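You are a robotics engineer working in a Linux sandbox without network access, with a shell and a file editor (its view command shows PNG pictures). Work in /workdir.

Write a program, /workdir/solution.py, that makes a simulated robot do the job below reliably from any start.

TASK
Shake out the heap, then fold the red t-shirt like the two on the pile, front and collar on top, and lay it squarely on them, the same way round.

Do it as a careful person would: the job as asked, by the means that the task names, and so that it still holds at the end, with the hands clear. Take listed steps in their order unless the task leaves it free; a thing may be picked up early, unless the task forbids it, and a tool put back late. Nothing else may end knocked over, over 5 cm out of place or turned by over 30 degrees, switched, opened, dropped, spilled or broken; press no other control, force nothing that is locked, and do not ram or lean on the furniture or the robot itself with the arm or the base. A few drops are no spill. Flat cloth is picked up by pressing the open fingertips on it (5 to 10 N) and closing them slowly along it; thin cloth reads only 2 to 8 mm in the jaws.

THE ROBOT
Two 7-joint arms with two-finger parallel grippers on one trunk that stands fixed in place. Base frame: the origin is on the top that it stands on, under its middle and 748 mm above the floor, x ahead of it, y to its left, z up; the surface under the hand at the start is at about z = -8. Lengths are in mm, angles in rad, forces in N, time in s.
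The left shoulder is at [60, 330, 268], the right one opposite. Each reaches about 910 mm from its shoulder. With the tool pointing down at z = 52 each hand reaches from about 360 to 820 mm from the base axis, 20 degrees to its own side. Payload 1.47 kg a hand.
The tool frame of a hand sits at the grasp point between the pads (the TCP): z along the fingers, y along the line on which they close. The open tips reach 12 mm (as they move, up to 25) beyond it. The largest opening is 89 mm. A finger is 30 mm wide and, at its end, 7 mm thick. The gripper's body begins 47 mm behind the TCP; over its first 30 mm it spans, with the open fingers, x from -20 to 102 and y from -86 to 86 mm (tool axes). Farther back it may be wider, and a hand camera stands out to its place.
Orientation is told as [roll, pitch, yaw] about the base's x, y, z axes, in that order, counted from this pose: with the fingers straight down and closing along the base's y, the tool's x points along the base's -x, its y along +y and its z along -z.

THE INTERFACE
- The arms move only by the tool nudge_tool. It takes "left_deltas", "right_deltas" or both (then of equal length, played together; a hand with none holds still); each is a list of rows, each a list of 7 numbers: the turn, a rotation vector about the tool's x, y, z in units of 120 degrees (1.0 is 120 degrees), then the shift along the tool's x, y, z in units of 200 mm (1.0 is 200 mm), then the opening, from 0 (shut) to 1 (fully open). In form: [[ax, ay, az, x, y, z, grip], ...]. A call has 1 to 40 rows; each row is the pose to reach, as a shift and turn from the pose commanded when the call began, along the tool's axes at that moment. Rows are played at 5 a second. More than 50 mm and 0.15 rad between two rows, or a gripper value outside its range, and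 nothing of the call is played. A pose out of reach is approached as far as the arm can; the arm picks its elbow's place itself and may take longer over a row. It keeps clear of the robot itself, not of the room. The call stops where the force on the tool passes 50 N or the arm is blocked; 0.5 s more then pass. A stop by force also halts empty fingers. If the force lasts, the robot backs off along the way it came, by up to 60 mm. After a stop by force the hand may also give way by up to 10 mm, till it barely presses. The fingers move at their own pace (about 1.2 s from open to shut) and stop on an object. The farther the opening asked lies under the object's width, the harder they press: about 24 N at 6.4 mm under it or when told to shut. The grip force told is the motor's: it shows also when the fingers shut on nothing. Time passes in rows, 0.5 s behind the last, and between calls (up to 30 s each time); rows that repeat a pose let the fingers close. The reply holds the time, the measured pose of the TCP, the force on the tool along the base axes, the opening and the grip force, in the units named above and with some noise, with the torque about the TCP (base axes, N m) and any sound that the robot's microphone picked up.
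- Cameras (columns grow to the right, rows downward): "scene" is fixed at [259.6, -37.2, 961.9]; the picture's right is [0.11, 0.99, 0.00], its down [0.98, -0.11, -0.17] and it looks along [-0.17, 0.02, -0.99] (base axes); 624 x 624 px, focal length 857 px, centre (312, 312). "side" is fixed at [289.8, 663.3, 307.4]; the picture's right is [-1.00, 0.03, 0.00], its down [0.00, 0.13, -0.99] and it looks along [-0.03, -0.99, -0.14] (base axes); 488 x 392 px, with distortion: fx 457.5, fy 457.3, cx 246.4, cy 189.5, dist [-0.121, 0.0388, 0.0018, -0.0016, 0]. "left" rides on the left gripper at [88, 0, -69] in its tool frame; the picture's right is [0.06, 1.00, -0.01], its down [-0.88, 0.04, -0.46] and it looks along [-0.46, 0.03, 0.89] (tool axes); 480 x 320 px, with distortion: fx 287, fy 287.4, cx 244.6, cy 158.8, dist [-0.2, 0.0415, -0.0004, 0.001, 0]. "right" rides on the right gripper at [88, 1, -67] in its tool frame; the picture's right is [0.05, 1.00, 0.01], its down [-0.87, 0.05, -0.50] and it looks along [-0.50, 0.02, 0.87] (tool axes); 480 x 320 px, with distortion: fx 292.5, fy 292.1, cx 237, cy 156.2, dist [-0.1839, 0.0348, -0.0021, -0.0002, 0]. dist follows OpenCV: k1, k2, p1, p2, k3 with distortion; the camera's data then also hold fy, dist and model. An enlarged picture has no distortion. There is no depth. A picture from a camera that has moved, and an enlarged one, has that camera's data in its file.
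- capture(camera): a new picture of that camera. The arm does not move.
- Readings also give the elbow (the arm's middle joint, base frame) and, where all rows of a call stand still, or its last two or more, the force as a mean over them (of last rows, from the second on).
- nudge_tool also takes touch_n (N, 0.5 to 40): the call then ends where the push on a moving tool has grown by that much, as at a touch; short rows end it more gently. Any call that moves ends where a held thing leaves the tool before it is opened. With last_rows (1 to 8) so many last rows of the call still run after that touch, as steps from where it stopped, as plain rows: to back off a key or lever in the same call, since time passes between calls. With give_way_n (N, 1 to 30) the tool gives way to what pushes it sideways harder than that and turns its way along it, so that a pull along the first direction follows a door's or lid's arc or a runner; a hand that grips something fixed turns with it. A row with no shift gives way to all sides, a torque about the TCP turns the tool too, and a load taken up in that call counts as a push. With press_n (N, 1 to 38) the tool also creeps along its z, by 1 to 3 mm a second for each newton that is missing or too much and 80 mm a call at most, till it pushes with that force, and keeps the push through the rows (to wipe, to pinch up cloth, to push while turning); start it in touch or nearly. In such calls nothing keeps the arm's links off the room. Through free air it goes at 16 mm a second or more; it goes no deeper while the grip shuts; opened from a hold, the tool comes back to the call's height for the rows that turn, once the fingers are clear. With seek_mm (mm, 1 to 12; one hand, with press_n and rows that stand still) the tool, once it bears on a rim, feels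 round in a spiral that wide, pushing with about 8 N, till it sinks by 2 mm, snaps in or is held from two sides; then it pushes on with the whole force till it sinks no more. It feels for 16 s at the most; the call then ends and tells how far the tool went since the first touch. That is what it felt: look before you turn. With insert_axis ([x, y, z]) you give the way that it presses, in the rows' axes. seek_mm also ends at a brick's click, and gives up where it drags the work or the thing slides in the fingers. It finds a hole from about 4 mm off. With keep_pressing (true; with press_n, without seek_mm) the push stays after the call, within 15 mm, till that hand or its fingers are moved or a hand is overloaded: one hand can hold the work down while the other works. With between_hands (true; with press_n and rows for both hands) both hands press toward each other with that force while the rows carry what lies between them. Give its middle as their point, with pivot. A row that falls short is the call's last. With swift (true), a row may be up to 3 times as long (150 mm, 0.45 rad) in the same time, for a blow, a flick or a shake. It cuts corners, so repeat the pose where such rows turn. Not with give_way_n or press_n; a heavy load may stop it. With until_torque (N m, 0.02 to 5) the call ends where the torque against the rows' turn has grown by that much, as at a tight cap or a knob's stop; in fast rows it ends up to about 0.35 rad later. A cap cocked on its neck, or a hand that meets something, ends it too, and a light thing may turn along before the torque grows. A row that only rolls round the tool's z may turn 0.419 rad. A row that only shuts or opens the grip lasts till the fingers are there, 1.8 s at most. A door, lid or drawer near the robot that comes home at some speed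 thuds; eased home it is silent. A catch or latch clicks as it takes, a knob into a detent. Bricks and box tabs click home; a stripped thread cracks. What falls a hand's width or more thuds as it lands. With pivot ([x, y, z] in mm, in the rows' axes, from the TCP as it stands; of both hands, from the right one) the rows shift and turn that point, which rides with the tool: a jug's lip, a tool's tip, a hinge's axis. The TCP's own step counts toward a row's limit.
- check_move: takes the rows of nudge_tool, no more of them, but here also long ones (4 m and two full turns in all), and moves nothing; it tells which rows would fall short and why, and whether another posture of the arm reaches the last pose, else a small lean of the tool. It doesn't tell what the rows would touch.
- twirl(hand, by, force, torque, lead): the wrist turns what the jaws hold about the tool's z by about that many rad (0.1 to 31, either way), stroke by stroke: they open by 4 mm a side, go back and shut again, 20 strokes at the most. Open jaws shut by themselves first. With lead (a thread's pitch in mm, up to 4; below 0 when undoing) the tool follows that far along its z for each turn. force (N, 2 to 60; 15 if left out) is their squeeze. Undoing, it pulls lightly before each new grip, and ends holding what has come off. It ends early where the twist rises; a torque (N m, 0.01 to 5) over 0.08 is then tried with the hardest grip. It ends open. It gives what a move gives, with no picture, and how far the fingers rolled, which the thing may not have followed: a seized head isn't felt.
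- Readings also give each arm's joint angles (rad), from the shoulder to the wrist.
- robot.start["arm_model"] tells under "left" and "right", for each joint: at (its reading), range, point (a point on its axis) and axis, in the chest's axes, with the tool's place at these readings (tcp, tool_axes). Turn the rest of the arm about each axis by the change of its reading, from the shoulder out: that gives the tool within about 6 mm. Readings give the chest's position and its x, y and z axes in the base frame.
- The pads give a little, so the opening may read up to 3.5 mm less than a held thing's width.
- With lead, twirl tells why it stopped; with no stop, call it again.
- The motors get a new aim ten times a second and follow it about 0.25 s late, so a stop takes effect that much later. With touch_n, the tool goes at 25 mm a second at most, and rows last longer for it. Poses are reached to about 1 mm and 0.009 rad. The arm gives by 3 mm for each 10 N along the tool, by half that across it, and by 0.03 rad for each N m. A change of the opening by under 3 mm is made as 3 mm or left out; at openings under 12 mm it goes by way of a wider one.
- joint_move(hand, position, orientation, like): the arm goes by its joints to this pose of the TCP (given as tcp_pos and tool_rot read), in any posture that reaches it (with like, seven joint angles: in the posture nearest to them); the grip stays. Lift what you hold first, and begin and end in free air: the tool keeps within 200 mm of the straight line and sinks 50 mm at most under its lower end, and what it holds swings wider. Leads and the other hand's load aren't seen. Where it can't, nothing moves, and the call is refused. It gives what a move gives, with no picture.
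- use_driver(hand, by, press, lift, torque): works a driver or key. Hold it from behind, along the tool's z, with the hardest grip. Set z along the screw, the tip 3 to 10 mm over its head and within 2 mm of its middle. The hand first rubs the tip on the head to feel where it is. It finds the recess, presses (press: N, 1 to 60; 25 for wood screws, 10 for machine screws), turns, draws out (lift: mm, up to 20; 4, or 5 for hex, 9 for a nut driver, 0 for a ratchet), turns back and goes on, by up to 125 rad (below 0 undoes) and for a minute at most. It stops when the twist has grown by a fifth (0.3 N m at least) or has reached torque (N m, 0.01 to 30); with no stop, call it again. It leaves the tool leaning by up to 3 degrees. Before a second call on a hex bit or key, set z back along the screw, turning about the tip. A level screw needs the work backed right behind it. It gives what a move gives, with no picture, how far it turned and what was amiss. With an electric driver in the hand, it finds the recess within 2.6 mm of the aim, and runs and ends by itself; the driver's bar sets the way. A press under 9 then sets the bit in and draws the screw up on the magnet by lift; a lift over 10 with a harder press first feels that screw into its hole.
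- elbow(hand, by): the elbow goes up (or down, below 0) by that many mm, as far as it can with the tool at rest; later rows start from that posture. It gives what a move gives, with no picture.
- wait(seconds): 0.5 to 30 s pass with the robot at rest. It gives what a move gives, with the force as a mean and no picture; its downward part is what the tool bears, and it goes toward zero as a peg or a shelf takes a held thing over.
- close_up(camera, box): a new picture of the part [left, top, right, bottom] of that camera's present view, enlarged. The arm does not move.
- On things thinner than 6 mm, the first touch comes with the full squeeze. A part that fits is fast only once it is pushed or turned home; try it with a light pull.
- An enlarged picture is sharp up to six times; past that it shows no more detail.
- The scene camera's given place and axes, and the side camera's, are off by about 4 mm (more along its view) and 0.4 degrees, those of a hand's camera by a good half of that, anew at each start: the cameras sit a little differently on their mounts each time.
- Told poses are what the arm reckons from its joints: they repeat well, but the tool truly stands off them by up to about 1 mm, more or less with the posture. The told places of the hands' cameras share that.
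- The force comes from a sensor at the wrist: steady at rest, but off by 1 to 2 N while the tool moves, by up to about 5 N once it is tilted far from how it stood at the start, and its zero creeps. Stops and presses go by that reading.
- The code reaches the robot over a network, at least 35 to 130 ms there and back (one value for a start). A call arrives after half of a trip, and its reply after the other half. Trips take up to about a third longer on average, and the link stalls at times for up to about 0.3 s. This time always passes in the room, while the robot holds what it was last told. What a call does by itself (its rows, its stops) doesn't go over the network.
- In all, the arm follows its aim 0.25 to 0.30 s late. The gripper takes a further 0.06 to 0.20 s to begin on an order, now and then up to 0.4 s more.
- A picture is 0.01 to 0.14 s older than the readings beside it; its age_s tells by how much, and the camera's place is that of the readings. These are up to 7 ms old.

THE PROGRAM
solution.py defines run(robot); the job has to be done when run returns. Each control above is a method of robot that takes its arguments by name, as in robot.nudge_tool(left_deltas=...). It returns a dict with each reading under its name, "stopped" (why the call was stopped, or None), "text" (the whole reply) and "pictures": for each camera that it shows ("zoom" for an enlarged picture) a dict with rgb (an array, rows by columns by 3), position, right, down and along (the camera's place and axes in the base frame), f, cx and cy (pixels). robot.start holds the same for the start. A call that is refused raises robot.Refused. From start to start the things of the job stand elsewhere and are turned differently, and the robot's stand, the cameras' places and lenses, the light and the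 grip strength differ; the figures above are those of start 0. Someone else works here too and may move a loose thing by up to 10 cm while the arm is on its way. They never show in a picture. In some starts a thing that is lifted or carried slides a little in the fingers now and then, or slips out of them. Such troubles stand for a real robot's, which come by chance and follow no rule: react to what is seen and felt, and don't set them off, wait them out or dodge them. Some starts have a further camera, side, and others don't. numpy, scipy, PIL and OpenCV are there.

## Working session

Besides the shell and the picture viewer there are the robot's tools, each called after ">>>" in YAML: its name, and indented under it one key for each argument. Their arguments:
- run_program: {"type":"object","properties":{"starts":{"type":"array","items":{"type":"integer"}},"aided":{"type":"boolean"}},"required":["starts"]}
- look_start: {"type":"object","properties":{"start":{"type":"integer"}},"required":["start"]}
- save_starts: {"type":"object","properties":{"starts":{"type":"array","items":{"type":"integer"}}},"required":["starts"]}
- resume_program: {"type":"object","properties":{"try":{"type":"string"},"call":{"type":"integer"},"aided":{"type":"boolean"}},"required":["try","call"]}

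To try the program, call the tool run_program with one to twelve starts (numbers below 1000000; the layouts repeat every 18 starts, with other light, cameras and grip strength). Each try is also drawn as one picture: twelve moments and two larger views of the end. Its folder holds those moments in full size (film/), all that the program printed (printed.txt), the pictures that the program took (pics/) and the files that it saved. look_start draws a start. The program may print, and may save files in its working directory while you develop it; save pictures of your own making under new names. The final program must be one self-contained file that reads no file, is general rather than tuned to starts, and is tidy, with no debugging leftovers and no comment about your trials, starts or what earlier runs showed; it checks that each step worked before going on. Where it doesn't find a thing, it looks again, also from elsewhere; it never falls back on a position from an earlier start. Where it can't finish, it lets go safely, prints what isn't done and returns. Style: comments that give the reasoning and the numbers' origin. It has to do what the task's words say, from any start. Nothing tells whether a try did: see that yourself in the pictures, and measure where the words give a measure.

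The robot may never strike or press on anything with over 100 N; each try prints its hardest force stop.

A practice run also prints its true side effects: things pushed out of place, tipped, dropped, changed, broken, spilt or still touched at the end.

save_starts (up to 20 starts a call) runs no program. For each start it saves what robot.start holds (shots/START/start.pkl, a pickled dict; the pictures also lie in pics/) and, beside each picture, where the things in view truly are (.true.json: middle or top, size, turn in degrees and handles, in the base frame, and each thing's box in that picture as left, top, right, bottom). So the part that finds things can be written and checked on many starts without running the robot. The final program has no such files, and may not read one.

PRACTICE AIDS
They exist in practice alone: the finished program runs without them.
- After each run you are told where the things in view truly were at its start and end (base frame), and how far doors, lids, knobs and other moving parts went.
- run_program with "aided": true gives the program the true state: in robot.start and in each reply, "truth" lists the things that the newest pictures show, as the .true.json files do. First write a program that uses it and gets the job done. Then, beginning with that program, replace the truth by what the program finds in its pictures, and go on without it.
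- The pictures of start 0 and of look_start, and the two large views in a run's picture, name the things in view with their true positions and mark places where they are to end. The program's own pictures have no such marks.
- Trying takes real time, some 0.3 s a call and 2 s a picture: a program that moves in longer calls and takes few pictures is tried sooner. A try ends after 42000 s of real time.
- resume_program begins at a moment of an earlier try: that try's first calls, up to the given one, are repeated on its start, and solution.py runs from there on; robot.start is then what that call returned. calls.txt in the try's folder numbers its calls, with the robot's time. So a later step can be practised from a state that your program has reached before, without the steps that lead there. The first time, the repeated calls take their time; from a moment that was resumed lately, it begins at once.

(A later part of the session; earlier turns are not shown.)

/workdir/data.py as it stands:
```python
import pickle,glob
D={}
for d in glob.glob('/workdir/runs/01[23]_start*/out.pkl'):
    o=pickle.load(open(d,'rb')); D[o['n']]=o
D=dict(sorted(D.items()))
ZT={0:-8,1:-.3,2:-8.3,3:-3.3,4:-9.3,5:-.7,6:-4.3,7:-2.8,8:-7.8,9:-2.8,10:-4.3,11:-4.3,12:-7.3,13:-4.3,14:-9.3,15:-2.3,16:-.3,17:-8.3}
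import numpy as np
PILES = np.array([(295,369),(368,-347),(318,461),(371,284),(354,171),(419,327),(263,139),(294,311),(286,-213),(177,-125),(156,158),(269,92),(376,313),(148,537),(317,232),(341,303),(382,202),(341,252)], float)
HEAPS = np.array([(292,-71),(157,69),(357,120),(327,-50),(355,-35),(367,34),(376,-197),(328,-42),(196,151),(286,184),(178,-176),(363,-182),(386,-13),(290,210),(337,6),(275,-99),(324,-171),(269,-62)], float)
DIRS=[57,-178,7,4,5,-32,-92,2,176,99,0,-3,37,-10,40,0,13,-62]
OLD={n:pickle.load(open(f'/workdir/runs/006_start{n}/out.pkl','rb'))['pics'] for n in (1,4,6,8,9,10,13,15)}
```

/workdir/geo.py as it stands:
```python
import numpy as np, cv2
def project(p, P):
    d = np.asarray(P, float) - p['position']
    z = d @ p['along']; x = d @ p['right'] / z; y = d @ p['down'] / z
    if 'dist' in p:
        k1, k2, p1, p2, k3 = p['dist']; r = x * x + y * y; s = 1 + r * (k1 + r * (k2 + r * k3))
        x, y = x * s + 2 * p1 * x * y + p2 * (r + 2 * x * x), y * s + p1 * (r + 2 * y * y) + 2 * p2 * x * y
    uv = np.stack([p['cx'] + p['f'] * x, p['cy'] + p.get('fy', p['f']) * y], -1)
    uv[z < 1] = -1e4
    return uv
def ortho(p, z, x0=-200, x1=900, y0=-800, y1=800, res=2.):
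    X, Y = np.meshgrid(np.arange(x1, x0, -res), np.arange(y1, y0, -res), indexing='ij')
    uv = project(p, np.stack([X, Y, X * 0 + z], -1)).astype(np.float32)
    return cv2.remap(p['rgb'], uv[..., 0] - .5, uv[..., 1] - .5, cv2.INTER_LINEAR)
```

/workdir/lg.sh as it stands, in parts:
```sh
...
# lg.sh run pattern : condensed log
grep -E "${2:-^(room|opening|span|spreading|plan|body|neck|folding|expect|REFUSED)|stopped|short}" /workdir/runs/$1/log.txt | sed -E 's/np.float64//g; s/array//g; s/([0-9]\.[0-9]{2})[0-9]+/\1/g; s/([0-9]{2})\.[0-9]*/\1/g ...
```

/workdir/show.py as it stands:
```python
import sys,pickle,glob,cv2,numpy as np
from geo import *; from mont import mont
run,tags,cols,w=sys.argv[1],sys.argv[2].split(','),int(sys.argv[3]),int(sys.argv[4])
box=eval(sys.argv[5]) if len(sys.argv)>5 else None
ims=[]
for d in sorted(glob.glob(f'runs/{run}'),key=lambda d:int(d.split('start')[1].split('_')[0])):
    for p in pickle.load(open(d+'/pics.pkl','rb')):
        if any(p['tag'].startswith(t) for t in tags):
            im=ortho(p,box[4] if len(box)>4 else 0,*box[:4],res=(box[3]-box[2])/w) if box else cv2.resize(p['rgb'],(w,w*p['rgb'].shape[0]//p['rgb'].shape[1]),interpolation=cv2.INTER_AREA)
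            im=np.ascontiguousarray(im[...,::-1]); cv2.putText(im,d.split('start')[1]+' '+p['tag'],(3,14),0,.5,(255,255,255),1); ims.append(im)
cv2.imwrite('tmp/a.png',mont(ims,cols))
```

```bash
cd /workdir && for s in 55 62 54 66 68 61 69 71 65 60 64; do echo "== $s $(grep '^room' runs/016_start$s/log.txt | sed 's/.*stacking//' | sed 's/np.float64//g' | sed -E 's/([0-9]\.[0-9])[0-9]+/\1/g')  $(grep '^expect' runs/016_start$s/log.txt | tail -2 | sed -E 's/([0-9]\.[0-9])[0-9]+/\1/g' | sed 's/got.*\]//' | tr '\n' ' ')"; grep '^plan' runs/016_start$s/log.txt | tail -1 | cut -c1-260 | sed -E 's/([0-9]{2})\.[0-9]+/\1/g'; grep -E '(pinch|travel)<stack' runs/016_start$s/log.txt | grep '^\[' | tail -2 | sed -E 's/el\[[^]]*\] j7 [-0-9.]+//g; s/<[a-z<]*//' ; done
```

```text
== 55  11.5 (((59.0), (-59.0)), 0, 0, 46)  expect 178.0 435.5  167.2 433.5 3.3 3.0 expect 177.0 218.5  170.4 213.5 3.7 3.3 
plan 20 {'left': [[381, 15, 5.43, 3.55, 0.41, 0.18, 42], [442, -281, 44, 4.81, 0.2, 0.47, 0.0]], 'right': [[278, -34, 5.43, 3.55, -0.28, -0.12, 43], [453, -399, 44, 4.81, 0.28, -0.27, 0.0]]}
[2163s t=281.1] pinch  | l [397   2  34] F[-2.4, 1.8, 8.6] w7.2  | r [281 -52  34] F[-0.4, 1.1, 5.3] w7.2 
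[2372s t=288.0] follow  | l [ 257 -291  303] F[0.0, -2.0, -1.1] w6.4  | r [ 270 -425  305] F[-0.8, 2.2, 0.3] w6.0 
== 62  7.7 (((69.0), (-69.0)), 0, 0, 46)  expect 178.0 442.5  170.2 433.5 4.2 4.2 expect 178.0 217.5  168.6 213.5 3.4 4.9 
plan 47 {'left': [[248, 265, -2.35, 2.54, 0.25, -0.17, 42], [371, -153, 41, 1.46, 0.27, 0.12, 0.0]], 'right': [[360, 191, -2.35, 2.54, 0.37, -0.26, 42], [356, -290, 41, 1.46, 0.2, -0.48, 0.0]]}
[2203s t=259.7] pinch  | l [264 276  27] F[-0.4, -2.1, 7.0] w7.2  | r [375 206  24] F[-0.4, 1.0, 8.7] w5.2 
[2436s t=267.4] follow  | l [ 182 -129  298] F[0.0, -2.7, -0.1] w6.4  | r [ 188 -280  296] F[0.2, 7.8, -4.0] w4.0 
== 54  42.6 (((69.1), (-69.1)), 0, 0, 46)  expect 178.2 435.5  167.1 428.5 3.3 5.3 expect 178.2 219.5  169.0 217.5 5.0 4.3 
plan 59 {'left': [[289, 5.23, -1.71, 2.4, -0.11, 0.1, 42], [194, 335, 37, 2.61, 0.51, 0.28, 0.0]], 'right': [[392, -81, -1.71, 2.4, 0.33, -0.3, 43], [314, 265, 37, 2.61, 0.39, -0.52, 0.0]]}
[2233s t=290.1] pinch  | l [277  -7  26] F[1.4, 1.8, 6.0] w6.5  | r [386 -98  24] F[0.9, 1.1, 5.5] w5.0 
[2441s t=297.6] follow  | l [297 505 296] F[1.1, -0.2, 0.5] w6.1  | r [412 411 292] F[-1.3, 0.6, 0.1] w4.0 
== 66  19.7 (((58.8), (-58.8)), 0, 0, 46)  expect 177.6 435.5  169.0 431.5 4.5 4.4 expect 177.5 217.5  170.1 215.5 2.7 2.8 
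plan 26 {'left': [[327, 8.02, -1.95, 5.01, -0.0, 0.0, 42], [275, 311, 44, 5.38, 0.38, -0.08, 0.0]], 'right': [[364, -99, -1.95, 1.86, 0.09, -0.29, 44], [347, 219, 44, 2.24, -0.21, -0.55, 0.0]]}
[1901s t=232.6] pinch  | l [313   1  28] F[1.2, -0.7, 7.7] w6.7  | r [ 349 -108   28] F[0.5, 0.7, 6.5] w5.5 
[2150s t=240.3] follow  | l [425 428 300] F[1.1, -1.2, 0.3] w4.3  | r [490 320 297] F[-1.3, 1.6, -0.4] w4.1 
== 68  15.6 (((69.0), (-69.0)), 0, 0, 46)  expect 178.0 435.5  166.0 429.5 3.3 4.0 expect 177.2 217.5  168.3 212.5 2.3 2.4 
plan 30 {'left': [[351, -13, -3.9, 2.12, -0.08, 0.13, 42], [211, 228, 36, 2.3, -0.46, -0.61, 0.0]], 'right': [[423, -126, -3.9, 2.12, 0.24, -0.38, 42], [302, 124, 36, 2.3, 0.21, -0.61, 0.0]]}
[2046s t=242.2] pinch  | l [337 -22  25] F[1.7, 1.1, 6.6] w6.5  | r [ 413 -141   21] F[-0.7, -0.3, 8.9] w7.3 
[2257s t=248.8] follow  | l [361 361 293] F[1.6, -1.5, -0.5] w5.2  | r [448 240 293] F[-1.7, 1.7, -1.0] w6.5 
== 61  37.2 (((69.3), (-69.3)), 0, 0, 22)  expect 178.6 433.5  162.2 432.5 6.4 7.7 expect 178.5 219.5  163.4 223.5 2.5 1.9 
plan 35 {'left': [[328, -14, 1.58, 4.94, -0.03, 0.15, 42], [207, 374, 36, 4.8, 0.19, 0.77, 0.0]], 'right': [[357, -146, 1.58, 1.79, 0.03, -0.15, 43], [219, 236, 36, 1.65, 0.03, -0.3, 0.0]]}
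[1955s t=234.5] pinch  | l [312 -18  29] F[1.2, -0.3, 7.1] w4.3  | r [ 342 -152   27] F[1.7, 0.7, 6.0] w6.0 
[2155s t=241.5] follow  | l [398 394 296] F[0.0, -1.6, -0.1] w3.6  | r [410 246 295] F[-0.1, 1.7, 0.1] w4.8 
== 69  22.5 (((69.8), (-69.8)), 0, 0, 46)  expect 179.6 443.5  169.5 441.5 5.1 5.4 expect 177.3 219.5  177.0 223.5 2.0 1.7 
plan 28 {'left': [[345, 4.61, 3.02, 4.77, -0.02, 0.3, 43], [256, 369, 42, 4.76, -0.03, 0.75, 0.0]], 'right': [[350, -130, 3.02, 4.77, 0.02, -0.3, 43], [262, 230, 42, 4.76, -0.24, -0.31, 0.0]]}
[2145s t=305.9] pinch  | l [329   8  30] F[1.1, -0.3, 4.8] w5.3  | r [ 334 -137   30] F[1.2, 0.4, 4.9] w6.0 
[2400s t=313.5] follow  | l [447 385 301] F[0.3, -1.7, -0.6] w4.4  | r [448 232 302] F[-0.4, 1.4, 0.1] w4.4 
== 71  21.7 (((58.7), (-58.7)), 0, 0, 46)  expect 177.5 441.5  182.8 436.5 2.6 3.1 expect 177.8 217.5  184.3 215.5 2.9 2.7 
plan 32 {'left': [[331, -7.44, -3.18, 4.84, -0.04, 0.3, 43], [354, 351, 31, 3.61, 0.18, 0.65, 0.0]], 'right': [[349, -119, -3.18, 4.84, 0.04, -0.3, 42], [249, 298, 31, 3.61, -0.02, -0.29, 0.0]]}
[2354s t=300.5] follow  | r [269 -21 289] F[0.0, 0.4, -0.3] w5.3 
[2420s t=302.6] follow  | l [449 186 289] F[-0.5, 0.0, -2.0] w5.9  | r [329 126 288] F[0.7, 0.6, -0.4] w5.3 
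== 65  26.7 (((68.3), (-68.3)), 0, 0, 46)  expect 176.6 433.5  171.4 431.5 5.5 6.5 expect 173.3 221.5  170.4 214.5 2.7 1.9 
plan 41 {'left': [[354, -258, 1.21, 3.19, -0.15, -0.01, 42], [189, 166, 45, 1.55, 0.25, -0.16, 0.0]], 'right': [[486, -250, 1.21, 3.19, 0.45, 0.02, 42], [186, 29, 45, 1.55, -0.01, -0.45, 0.0]]}
[2100s t=241.2] pinch  | l [ 354 -278   28] F[0.1, 2.3, 6.9] w3.2  | r [ 497 -268   29] F[0.0, 3.2, 7.8] w6.5 
[2314s t=248.8] follow  | l [383 166 306] F[-0.2, -1.0, 0.1] w2.7  | r [379  16 305] F[0.6, 1.5, 0.2] w4.4 
== 60  18.3 (((68.2), (-68.2)), 0, 0, 46)  expect 176.5 441.5  176.4 437.5 4.2 7.9 expect 174.8 217.5  179.6 218.5 2.9 2.5 
plan 24 {'left': [[415, -138, 0.95, 4.56, 0.07, 0.44, 44], [339, 212, 42, 3.11, 0.46, 0.49, 0.0]], 'right': [[394, -269, 0.95, 4.56, -0.02, -0.15, 42], [202, 215, 42, 3.11, 0.0, 0.0, 0.0]]}
[2429s t=273.4] follow  | r [210 -88 299] F[0.6, -0.1, -0.3] w4.4 
[2474s t=275.2] follow  | l [344  22 300] F[-1.7, -0.2, 0.3] w6.0  | r [194  27 300] F[1.7, -0.4, -0.2] w4.0 
== 64  67.9 (((51.0), (-69.0)), 0, 0, 46)  expect 178.1 440.5  177.5 432.5 3.1 3.9 expect 178.4 219.5  186.4 213.5 3.0 1.4 
plan 80 {'left': [[255, -246, 1.54, 3.7, -0.13, -0.08, 42], [75, 206, 39, 1.64, -0.73, -0.35, 0.0]], 'right': [[351, -182, 1.54, 3.7, 0.38, 0.24, 42], [82, 86, 39, 1.64, 0.51, -0.12, 0.0]]}
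[2760s t=367.2] pinch  | l [ 262 -264   30] F[-0.8, 1.9, 7.3] w7.5  | r [ 369 -192   31] F[-2.6, 0.7, 9.8] w6.8 
[2863s t=375.8] follow  | l [271 226 299] F[-0.3, -2.3, -0.1] w3.7  | r [275  88 298] F[0.4, 1.8, 0.4] w4.8 
```

```bash
cd /workdir && grep '^room' runs/016_start63/log.txt | cut -c1-300; grep -v 'pic ' runs/016_start63/log.txt | tail -16 | sed -E 's/<persist<work//' | cut -c1-330; cat t4.py; cat rooms.py
```

```text
room -2.100026038307252 619.9999999999999 pile [ 176.3  -132.11] 100.29689952570851 178.2 219.5 33.0 stacking 47.45780301718813 ((np.float64(51.099999999999994), np.float64(-69.1)), 0, 0, 22)
[2756s t=297.1] let_go<work  | r [365 303 301] F[0.4, -0.1, 0.2] w6.8 el[132 -64 380] j7 -0.2
[2768s t=298.0] let_go<work  | l [374 237 303] F[0.0, -1.6, -0.8] w7.2 el[224 562 357] j7 -0.6 | r [366 303 300] F[0.5, 0.4, 0.1] w6.8 el[132 -64 381] j7 -0.2 right hand out of reach, approached as far as the arm can: row 1 (row 1: the arm is stretched; short by 51.0 mm and 0.0 rad)
[2779s t=299.3] let_go<work  | l [375 237 307] F[0.9, -1.6, -1.1] w36.0 el[225 560 360] j7 -0.6 | r [365 302 302] F[-0.8, 0.7, 1.1] w35.5 el[130 -64 382] j7 -0.2 right hand out of reach, approached as far as the arm can: row 1 (row 1: the arm is stretched; short by 8.0 mm and 0.0 rad)
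[2784s t=300.1] let_go<work  | l [375 237 308] F[1.6, -1.4, 1.4] w36.0 el[225 560 361] j7 -0.6 | r [365 301 303] F[-1.0, 0.4, -1.3] w35.5 el[130 -65 383] j7 -0.2 right hand out of reach, approached as far as the arm can: row 1 (row 1: the arm is stretched; short by 5.0 mm and 0.0 rad)
[2785s t=300.8] let_go<work  | l [373 236 329] F[4.4, -9.9, -15.2] w34.8 el[224 554 374] j7 -0.6 | r [358 296 315] F[-3.5, 9.6, 15.1] w35.5 el[132 -65 383] j7 -0.2 right hand out of reach, approached as far as the arm can: row 1 (row 1: the arm is stretched; short by 34.0 mm and 0.0 rad)
[2786s t=301.8] let_go<work  | l [374 240 373] F[0.1, -0.5, -0.5] w36.5 el[226 542 396] j7 -0.6 | r [366 298 307] F[1.4, 0.3, -0.4] w35.5 el[138 -65 379] j7 -0.2 right hand out of reach, approached as far as the arm can: row 1 (row 1: the arm is stretched; short by 51.0 mm and 0.017 rad)
[2787s t=303.1] open_wide<look<shirt<see<work  | l [375 237 362] F[8.5, -8.6, -4.4] w86.5 el[227 544 391] j7 -0.6 | r [361 299 310] F[-8.0, 7.6, 4.5] w88.8 el[129 -66 386] j7 -0.2
   route left [7877, 9547, 9616, 9619, 10432]
REFUSED joint_move swing<reach<look<shirt<see<work it found no way there; nothing moved
[2788s t=304.1] reach<look<shirt<see<work stopped in row 2 (left hand): the force on the tool passed its limit at 59 N (the readings are from  | l [370 235 369] F[-3.9, -13.3, -3.3] w83.5 el[217 548 396] j7 -0.5 left hand out of reach, approached as far as the arm can: row 1 (row 1: the arm would meet the other arm; short by 4.0
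[2788s t=305.1] let_go  | l [371 237 371] F[-1.2, -10.5, -3.7] w87.5 el[217 549 395] j7 -0.5 | r [351 288 314] F[1.9, 9.5, 3.7] w88.8 el[125 -66 389] j7 -0.2
[2790s t=306.7] let_go  | l [371 237 372] F[-0.4, -8.4, -3.3] w87.2 el[ 32 451 538] j7 -1.2
[2790s t=307.7] let_go  | l [372 240 402] F[1.1, -0.3, 1.1] w88.8 el[ 37 444 542] j7 -1.3 | r [364 304 313] F[-1.0, -0.3, -0.9] w88.8 el[127 -66 389] j7 -0.2 right hand out of reach, approached as far as the arm can: row 2 (row 2: the arm is stretched; short by 30.0 mm and 0.0 rad)
[2792s t=309.0] let_go  | l [372 240 402] F[2.0, 0.0, 0.6] w88.5 el[  5 373 558] j7 -1.5
[2792s t=309.8] let_go  | l [371 239 430] F[0.0, -0.1, -0.3] w88.5 el[ 12 369 559] j7 -1.5 | r [364 303 316] F[0.3, -0.4, 0.2] w88.8 el[128 -67 390] j7 -0.2 right hand out of reach, approached as far as the arm can: row 1 (row 1: the arm is stretched; short by 55.0 mm and 0.017 rad)
END 2792.1857359409332
from data import *; from parts import *; import time,sys; from mont import mont
from multiprocessing import Pool
np.set_printoptions(precision=0,suppress=True,linewidth=200)
RO=pickle.load(open('tmp/rooms.pkl','rb'))
def f(n):
    t=time.time(); r=RO[n]; c,st=plan_stacking(r); s=f'{n} stack {c:.0f} {np.array(st[0])} {st[1:]}'
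    p=D[n]['heapZ'] if n in D else OLD[9][0]; g=Grid(HEAPS[n],330); o=Outline(g,red_cloth(*g.view(p,ZT[n]+4),1.)); G=corner_pairs(o,[])[0]
    c,(a,up)=plan_opening(G,416,320,430,r)
    s+=f' | open {c:.0f} {a} {np.degrees(angle_of(up)):.0f} {time.time()-t:.0f}s'
    G=[Grip(a+25*up+k*143*left_of(up),-up,24,8) for k in (1,-1)]
    c,pl,tr=plan_spreading(G,False,320,430,st,r)
    s+=f' | spread {c:.0f} (lay {best_cost(tr,r):.0f} fold {np.array([f(pl) for f in folding_costs(320,430,st,r)])} margin {r.margin(figure(SHIRT_SHAPE,*pl,320,430)).min():.0f}) {pl[0]} {np.degrees(angle_of(pl[1])):.0f} {time.time()-t:.0f}s'
    print(s,flush=True)
    P=[D[n]['survey_left'],D[n]['survey_right']] if n in D else OLD[9][:2]; g=Grid((380,0),(420,660),3.2); X=g.places(); A,B=(g.view(p,0)[0] for p in P)
    im=np.where(X[...,1:]>0,A,B); m=r.margin(X)<0; im[m]=im[m]*.5+[0,30,110]; im[...,1]=np.maximum(im[...,1],r.grid.read(r.heights,X)*.9); im=im.astype(np.uint8)
    cv2.polylines(im,[((figure(SHIRT_SHAPE,*pl,320,430)-g.origin)/g.cell)[:,::-1].astype(np.int32)],True,(255,255,255)); im=im[::-1,::-1,::-1].copy(); cv2.putText(im,str(n),(3,14),0,.5,(255,255,255),1); return im
if __name__=='__main__': cv2.imwrite('tmp/a.png',mont(Pool(2).map(f,[int(a) for a in sys.argv[1:]] or range(18),1),4))
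# rebuild Room objects from logged runs -> tmp/rooms.pkl (by layout)
import pickle,glob,sys,numpy as np
from parts import *; from data import ZT,PILES
def room_of(d):
    n=int(d.split('start')[1].split('_')[0])%18; P=pickle.load(open(d+'/pics.pkl','rb')); r=Room(); r.survey([p for p in P if 'overviews' in p['who']][:3])
    p=[p for p in P if p['who'].startswith('enlarge<pile')][0]; r.set_pile(find_pile(p,ZT[n]+27,PILES[n]),ZT[n]+35); r.level=ZT[n]
    S=[p for p in P if p['who'].startswith('enlarge<shirt')]
    return r,S
def outline_of(p,z):
    ray=p['along']+(240-p['cx'])/p['f']*p['right']+(160-p['cy'])/p['f']*p['down']; c=p['position']+ray*(z-p['position'][2])/ray[2]
    g=Grid(c[:2],350); return Outline(g,red_cloth(*g.view(p,z),1.))
```

```bash
cd /workdir && grep -v 'pic ' runs/016_start63/log.txt | grep -A14 'expect 178' | tail -15 | sed -E 's/<persist<work//' | cut -c1-300
```

```text
expect 178.2 438.5 got [234.16  -0.81] [0.48 0.87] 173.5625 435.5 4.764542143260499 10.227513017530853
plan 39 {'left': [[290.38, -26.83, -0.1, 2.64, 0.26, -0.15, 36.0], [485.07, 324.31, 17.9, 2.64, -0.01, 0.29, 0.0]], 'right': [[185.95, 39.65, -0.1, 5.78, -0.13, 0.07, 37.0], [373.13, 377.23, 17.9, 5.78, -0.37, -0.36, 0.0]]}
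   route left [3, 6, 6, 6, 9]
[1908s t=231.7] swing<reach<approach<pinch<turn_over<fol  | l [293 -29 155] F[0.1, 0.0, 0.3] w88.8 el[120 254 549] j7 0.4
   route right [10267, 10270, 14978, 19017, 19037]
[1911s t=234.6] swing<reach<approach<pinch<turn_over<fol  | r [232 -60 392] F[0.4, 0.0, 0.0] w88.8 el[  12 -413  550] j7 0.0
[1913s t=236.6] swing<reach<approach<pinch<turn_over<fol  | r [104  41 154] F[-0.1, -0.1, 0.4] w88.8 el[  57 -327  566] j7 -1.0
   check can<approach<pinch<turn_over<fold_hem<pe every row is in reach
[1914s t=238.2] approach<pinch<turn_over<fold_hem<persis  | l [297 -31 101] F[0.3, -0.2, 0.0] w36.0 el[134 231 539] j7 0.3 | r [184  41 101] F[0.2, 0.0, 0.1] w36.8 el[  72 -287  562] j7 -1.2
drift [-0. -0.]
drift [-0. -0.]
[1928s t=239.5] pinch<turn_over<fold_hem<persist<fold<wo  | l [297 -31  31] F[0.0, 0.1, 0.2] w36.0 el[156 202 519] j7 0.3 | r [183  42  29] F[0.1, -0.2, 0.1] w36.8 el[  86 -233  548] j7 -1.1
[1998s t=242.1] pinch<turn_over<fold_hem<persist<fold<wo  | l [302 -18  27] F[0.0, -1.1, 6.1] w6.5 el[157 206 521] j7 0.3 | r [192  56  27] F[0.2, -1.4, 8.3] w3.5 el[  90 -222  544] j7 -1.1
[2123s t=246.6] follow<turn_over<fold_hem<persist<fold<w  | l [483 334  44] F[-0.3, 0.0, 0.2] w3.5 el[176 321 542] j7 -1.1 | r [364 367  41] F[0.9, -0.6, 1.5] w3.5 el[146 -72 389] j7 -1.2
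[2168s t=248.4] release<turn_over<fold_hem<persist<fold<  | l [508 376 103] F[0.1, -0.1, -0.6] w39.5 el[161 331 548] j7 -1.1 | r [388 412 105] F[-0.1, -0.2, 0.4] w39.5 el[161 -62 349] j7 -1.3
```

```bash
cd /workdir && grep -v 'pic ' runs/016_start63/log.txt | awk '/^expect/{n++} n>=4' | head -19 | sed -E 's/<persist<work//' | cut -c1-330
```

```text
expect 177.5625 218.5 got [343.41 193.69] [0.44 0.9 ] 177.78571428571428 217.5 3.4342809234921616 2.7949170240225873
plan 50 {'left': [[391.06, 179.39, 2.9, 2.69, 0.27, -0.13, 43.0], [139.27, -217.5, 45.0, 0.18, 0.4, 0.33, 0.0]], 'right': [[287.9, 232.95, 2.9, 5.83, 0.0, -0.0, 43.0], [257.52, -195.93, 45.0, 3.32, 0.53, -0.41, 0.0]]}
   route left [3, 6, 6, 6, 9]
[2187s t=269.0] swing<reach<approach<pinch<stack<persist  | l [451 234 158] F[0.3, -0.3, 0.0] w88.8 el[138 312 555] j7 -0.1
   route right [3, 6, 6, 6, 9]
[2189s t=272.7] swing<reach<approach<pinch<stack<persist  | r [232 176 155] F[0.6, 0.1, 0.2] w88.8 el[ 106 -205  534] j7 -1.4
   check can<approach<pinch<stack every row is in reach
[2192s t=275.1] approach<pinch<stack  | l [398 176 104] F[0.1, -0.1, -0.6] w42.8 el[132 303 556] j7 -0.0 | r [287 233 102] F[0.2, 0.0, 0.6] w43.2 el[ 142 -141  483] j7 -1.5
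drift [ 0. -0.]
drift [0. 0.]
[2208s t=276.4] pinch<stack  | l [397 176  33] F[-0.8, -0.3, 1.9] w43.2 el[178 292 539] j7 0.0 | r [287 234  31] F[0.7, -0.5, 2.3] w43.5 el[ 149 -118  458] j7 -1.5
[2315s t=279.2] pinch<stack  | l [405 192  32] F[-1.5, -0.7, 7.1] w8.0 el[179 296 539] j7 0.0 | r [296 251  30] F[-0.1, -1.3, 6.9] w7.5 el[ 154 -109  444] j7 -1.5
[2421s t=282.4] follow<stack  | l [458 311 301] F[-0.1, -0.2, -0.4] w7.5 el[126 340 558] j7 -0.6 | r [343 345 299] F[0.4, -0.1, 0.2] w7.2 el[ 137 -149  491] j7 -1.5
[2553s t=287.0] follow<travel<stack  | l [270  91 302] F[0.2, -0.4, -0.6] w7.2 el[-15 348 555] j7 -1.1 | r [274 205 301] F[0.4, -0.6, 0.0] w6.8 el[  54 -193  532] j7 0.2
[2578s t=287.9] follow<travel<stack  | l [270  91 302] F[0.4, -0.2, -0.6] w7.2 el[-15 348 555] j7 -1.1
[2668s t=291.5] follow<travel<stack  | l [251  79 303] F[0.1, -0.5, -0.6] w7.2 el[267 485 415] j7 -0.2 | r [274 185 302] F[0.3, -0.5, 0.1] w6.8 el[  65 -215  542] j7 0.2
[2687s t=292.4] follow<travel<stack  | l [251  79 304] F[0.1, -0.2, -0.5] w7.2 el[267 485 415] j7 -0.2
[2717s t=294.1] follow<travel<stack stopped in row 2 (left hand): the arm was blocked (arm near the other arm); the commanded pose is no | l [251  78 303] F[0.3, -0.4, -0.3] w7.2 el[268 485 415] j7 -0.2 | r [274 185 301] F[0.5, -0.6, -0.1] w6.8 el[  -6 -192  523] j7 -0.1 right hand out of reach, approached as far as the arm can:
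[2744s t=296.2] let_go<work  | l [358 214 304] F[0.0, -0.6, -0.6] w7.2 el[232 555 361] j7 -0.5 | r [365 303 300] F[0.4, -0.2, 0.1] w6.8 el[137 -64 376] j7 -0.2 right hand out of reach, approached as far as the arm can: row 6 (row 6: the arm is stretched; short by 23.0 mm and 0.0 rad)
```

```bash
cd /workdir && ls runs | grep '^009' | tr '\n' ' '; ls e*.py; sed -n '/^def run/,$p' runs/009_start39/solution.py | head -90
```

```text
009_start111 009_start129 009_start147 009_start165 009_start183 009_start201 009_start21 009_start3 009_start39 009_start57 009_start75 009_start93 e1.py
e2.py
e3.py
e4.py
e5.py
e6.py
e7.py
ed.py
def run(robot):
    v = variant(robot); robot = Logged(robot); w = W(robot); zt = w.zt; X = np.array([1., 0])
    sides, half, carry, bite = [('2', '2hem', '1fold', 35), ('2', '2hem', '1side', 35), ('2', '2hem', '2fold', 35), ('2', '2top', '1fold', 35), ('2', '2top', '1side', 35), ('2', '2top', '2fold', 35),
        ('sl', '1hem', '1fold', 60), ('hem', '1hem', '1fold', 35), ('2', '1hem', '1fold', 60), ('2', '2hem', '2collar', 35), ('sl', '2top', '1fold', 60), ('hem', '2top', '1side', 60)][v]
    T = robot.truth['red t-shirt']
    A, B = np.array(T['corners'][1][:2]), np.array(T['corners'][3][:2])
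    th = angle_of(B - A) - np.arctan2(227, -99)
    ia, ib = th + np.radians(126.6), th + np.radians(-13)
    yc = -60
    w.lay([Grip(A, -heading(ia - PI / 4), 38, 2), Grip(B, -heading(ib - PI / 4), 38, 2)], 405, 285, np.array([530, yc]), -X, True)
    b = find_body(w.look([390, yc], 'laid1'), 250, 400)
    G = [Grip(b.corners[k] - k * 16 * b.across, -b.up, 24) for k in (1, -1)]
    w.lay(G, b.width - 30, 412, np.array([170, yc]), X, v % 2)
    b = find_body(w.look([390, yc], 'laid2'), 250, 400); robot.say('body', b.hem, b.up, b.width, b.length)
    f = 90
    for k in (1, -1):
        al = b.top(np.array([k * .56 * b.width]))[0] - 14
        e = b.at(al, k * b.outline.reach(b.at(al), k * b.across))
        G = [Grip(e, k * b.across, 32), Grip(b.corners[k] + 17 * b.up, k * b.across, 24)]
        Tg = [g.held - k * b.across * (2 * (k * (g.held - b.hem) @ b.across - f) - 6) for g in G]
        for idx in {'2': [[0, 1]], 'sl': [[0], [1]], 'hem': [[1], [0]]}[sides]:
            w.fold([G[i] for i in idx], [Tg[i] for i in idx], -k * b.across)
    o = w.look([390, yc], 'sides'); s = find_body(o, 150, 260) or b; robot.say('strip', s.hem, s.up, s.width, s.length, s is b)
    sh = float(np.mean(s.top(np.array([-80, 80]))))
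    if half == '2top':
        G = [Grip(s.at(s.top(np.array([k * 72.]))[0], k * 72.), s.up, 30) for k in (1, -1)]
        w.fold(G, [g.held - s.up * (2 * ((g.held - s.hem) @ s.up - sh / 2) - 8) for g in G], -s.up, 14, zp=2)
    else:
        G = [Grip(s.at(-o.reach(s.at(0., k), -s.up), k), -s.up, 28) for k in ((70., -70.) if half == '2hem' else (0.,))]
        w.fold(G, [g.held - s.up * (2 * ((g.held - s.hem) @ s.up - sh / 2) + 12) for g in G], s.up, 14, zp=2)
    o = w.look([390, yc], 'half', zt + 12)
    up = -s.up if half == '2top' else s.up; flip = half != '2top'
    pu = heading(np.radians(4)); pc = np.array([365., 287.]); ac = left_of(up)
    c = o.middle + up * (o.reach(o.middle, up) - o.reach(o.middle, -up)) / 2
    out = {'fold': -up, 'side': ac * np.sign(ac[1]), 'collar': up}[carry[1:]]
    if 'side' in carry: turn = wrap(angle_of(pu) - angle_of(up))
    else: turn = wrap(angle_of(pu) - angle_of(up) + PI * flip)
    if carry[0] == '2' and abs(turn) > 2: turn = wrap(turn + PI)
    d = heading(angle_of(out) + turn + PI * flip)
    G = [Grip(c + left_of(out) * k + out * o.reach(c + left_of(out) * k, out), out, bite, 12) for k in ((72., -72.) if carry[0] == '2' else (0.,))]
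    ln = o.reach(c, out) + o.reach(c, -out); robot.say('packet', c, ln, o.reach(c, left_of(out)) + o.reach(c, -left_of(out)))
    w.lay(G, 144 * (len(G) - 1), ln - bite, pc - d * ln / 2, d, False, z0=34, lean=.5 * flip, turn=turn, zend=10, zp=5)
    w.look(pc, 'final', 45)
    print(v, time.time() - robot.t0)
```

```bash
cd /workdir && python3 show.py '009_*' final 8 200 '[200,530,122,452,45]'; python3 -c "
import pickle; print([p['tag'] for p in pickle.load(open('runs/009_start39/pics.pkl','rb'))])"; python3 show.py '009_*' finalZ,final_z,final_Z 6 260 '[200,530,122,452,45]'
```

```text
['laid1_right', 'laid1_rightZ', 'laid2_right', 'laid2_rightZ', 'sides_right', 'sides_rightZ', 'half_right', 'half_rightZ', 'hang165_side', 'hang165_left', 'final_left', 'final_leftZ']Traceback (most recent call last):
  File "/workdir/show.py", line 11, in <module>
    cv2.imwrite('tmp/a.png',mont(ims,cols))
                            ~~~~^^^^^^^^^^
  File "/workdir/mont.py", line 4, in mont
    H=max(i.shape[0] for i in ims);W=max(i.shape[1] for i in ims)
ValueError: max() iterable argument is empty
```

View /workdir/tmp/a.png

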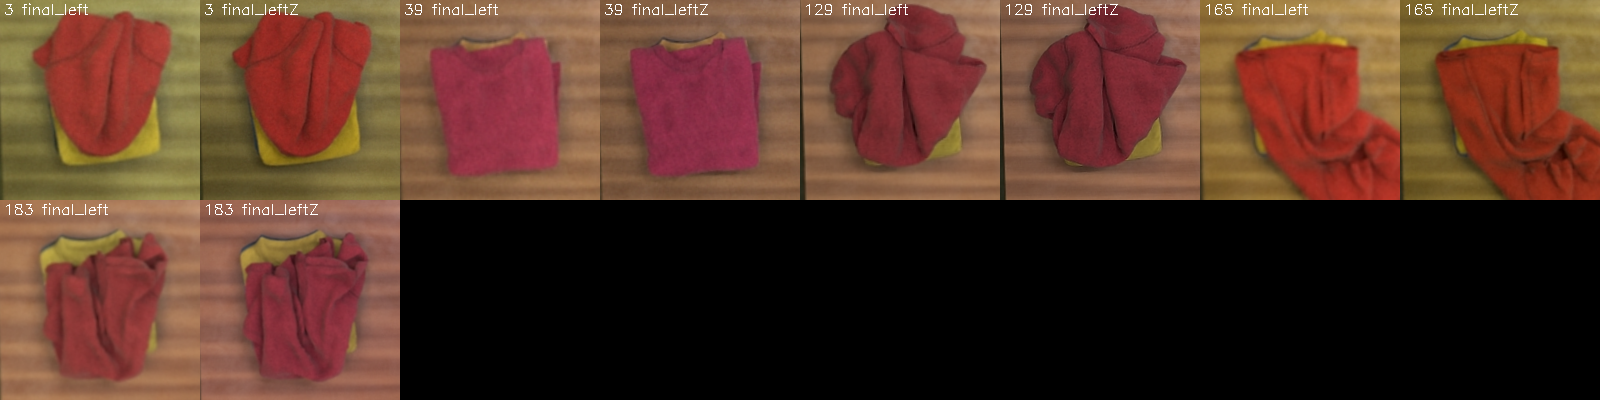

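```bash
cd /workdir && python3 fin.py '016_*' 260 6 strip; for s in 54 55 60 61 62 63 64 65 66 68 69 71; do echo "$s $(grep '^expect' runs/016_start$s/log.txt | head -3| sed -E 's/([0-9]\.[0-9])[0-9]+/\1/g' | sed 's/expect.*\]//' | tr '\n' '|') $(grep '^\[.*\] pinch<turn_over' runs/016_start$s/log.txt | grep -o 'w[0-9]\.[0-9]' | tr '\n' ' ')"; done
```

```text
54  320.2 433.5 2.4 69.9| 237.4 431.5 2.2 71.7| 167.1 428.5 3.3 5.3| w3.2 w4.0 w3.2 w4.3 w2.9 w4.0 
55  321.1 435.5 2.1 66.6| 240.7 437.5 3.0 64.6| 167.2 433.5 3.3 3.0| w2.8 w4.0 w2.8 w3.6 w6.0 w4.4 
60  318.9 442.5 3.0 61.9| 243.7 439.5 2.9 65.2| 176.4 437.5 4.2 7.9| w4.0 w2.3 w2.9 w2.3 w2.9 w4.0 
61  320.0 434.5 2.5 40.6| 241.4 435.5 5.3 34.3| 162.2 432.5 6.4 7.7| w3.6 w3.6 w3.6 w4.3 w5.2 w6.5 
62  320.3 442.5 3.5 47.5| 242.0 442.5 3.1 44.5| 170.2 433.5 4.2 4.2| w4.0 w2.4 w3.6 w2.8 w6.0 w4.4 
63  318.7 438.5 3.2 74.9| 241.6 439.5 2.7 75.2| 173.5 435.5 4.7 10.2| w3.2 w2.8 w3.2 w3.2 w6.5 w3.5 
64  320.4 440.5 2.4 73.8| 236.1 440.5 2.8 75.7| 177.5 432.5 3.1 3.9| w5.1 w4.4 w3.7 w2.4 w4.1 w4.1 
65  323.7 433.5 2.1 58.5| 241.1 436.5 2.5 59.6| 171.4 431.5 5.5 6.5| w2.7 w3.6 w3.6 w3.2 w4.1 w4.1 
66  323.0 435.5 2.4 62.3| 241.6 435.5 2.3 63.3| 169.0 431.5 4.5 4.4| w4.3 w3.1 w3.1 w2.9 w5.3 w4.3 
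68  323.0 435.5 1.3 53.5| 238.4 437.5 2.8 58.7| 166.0 429.5 3.3 4.0| w4.4 w6.5 w3.6 w4.4 w3.6 w3.9 
69  326.7 442.5 3.2 57.0| 246.8 443.5 3.7 56.4| 169.5 441.5 5.1 5.4| w4.1 w3.2 w3.2 w4.1 w2.7 w3.6 
71  323.3 442.5 3.7 69.7| 242.0 434.5 3.5 64.9| 182.8 436.5 2.6 3.1| w3.9 w2.8 w3.1 w3.6 w2.8 w4.5 
```

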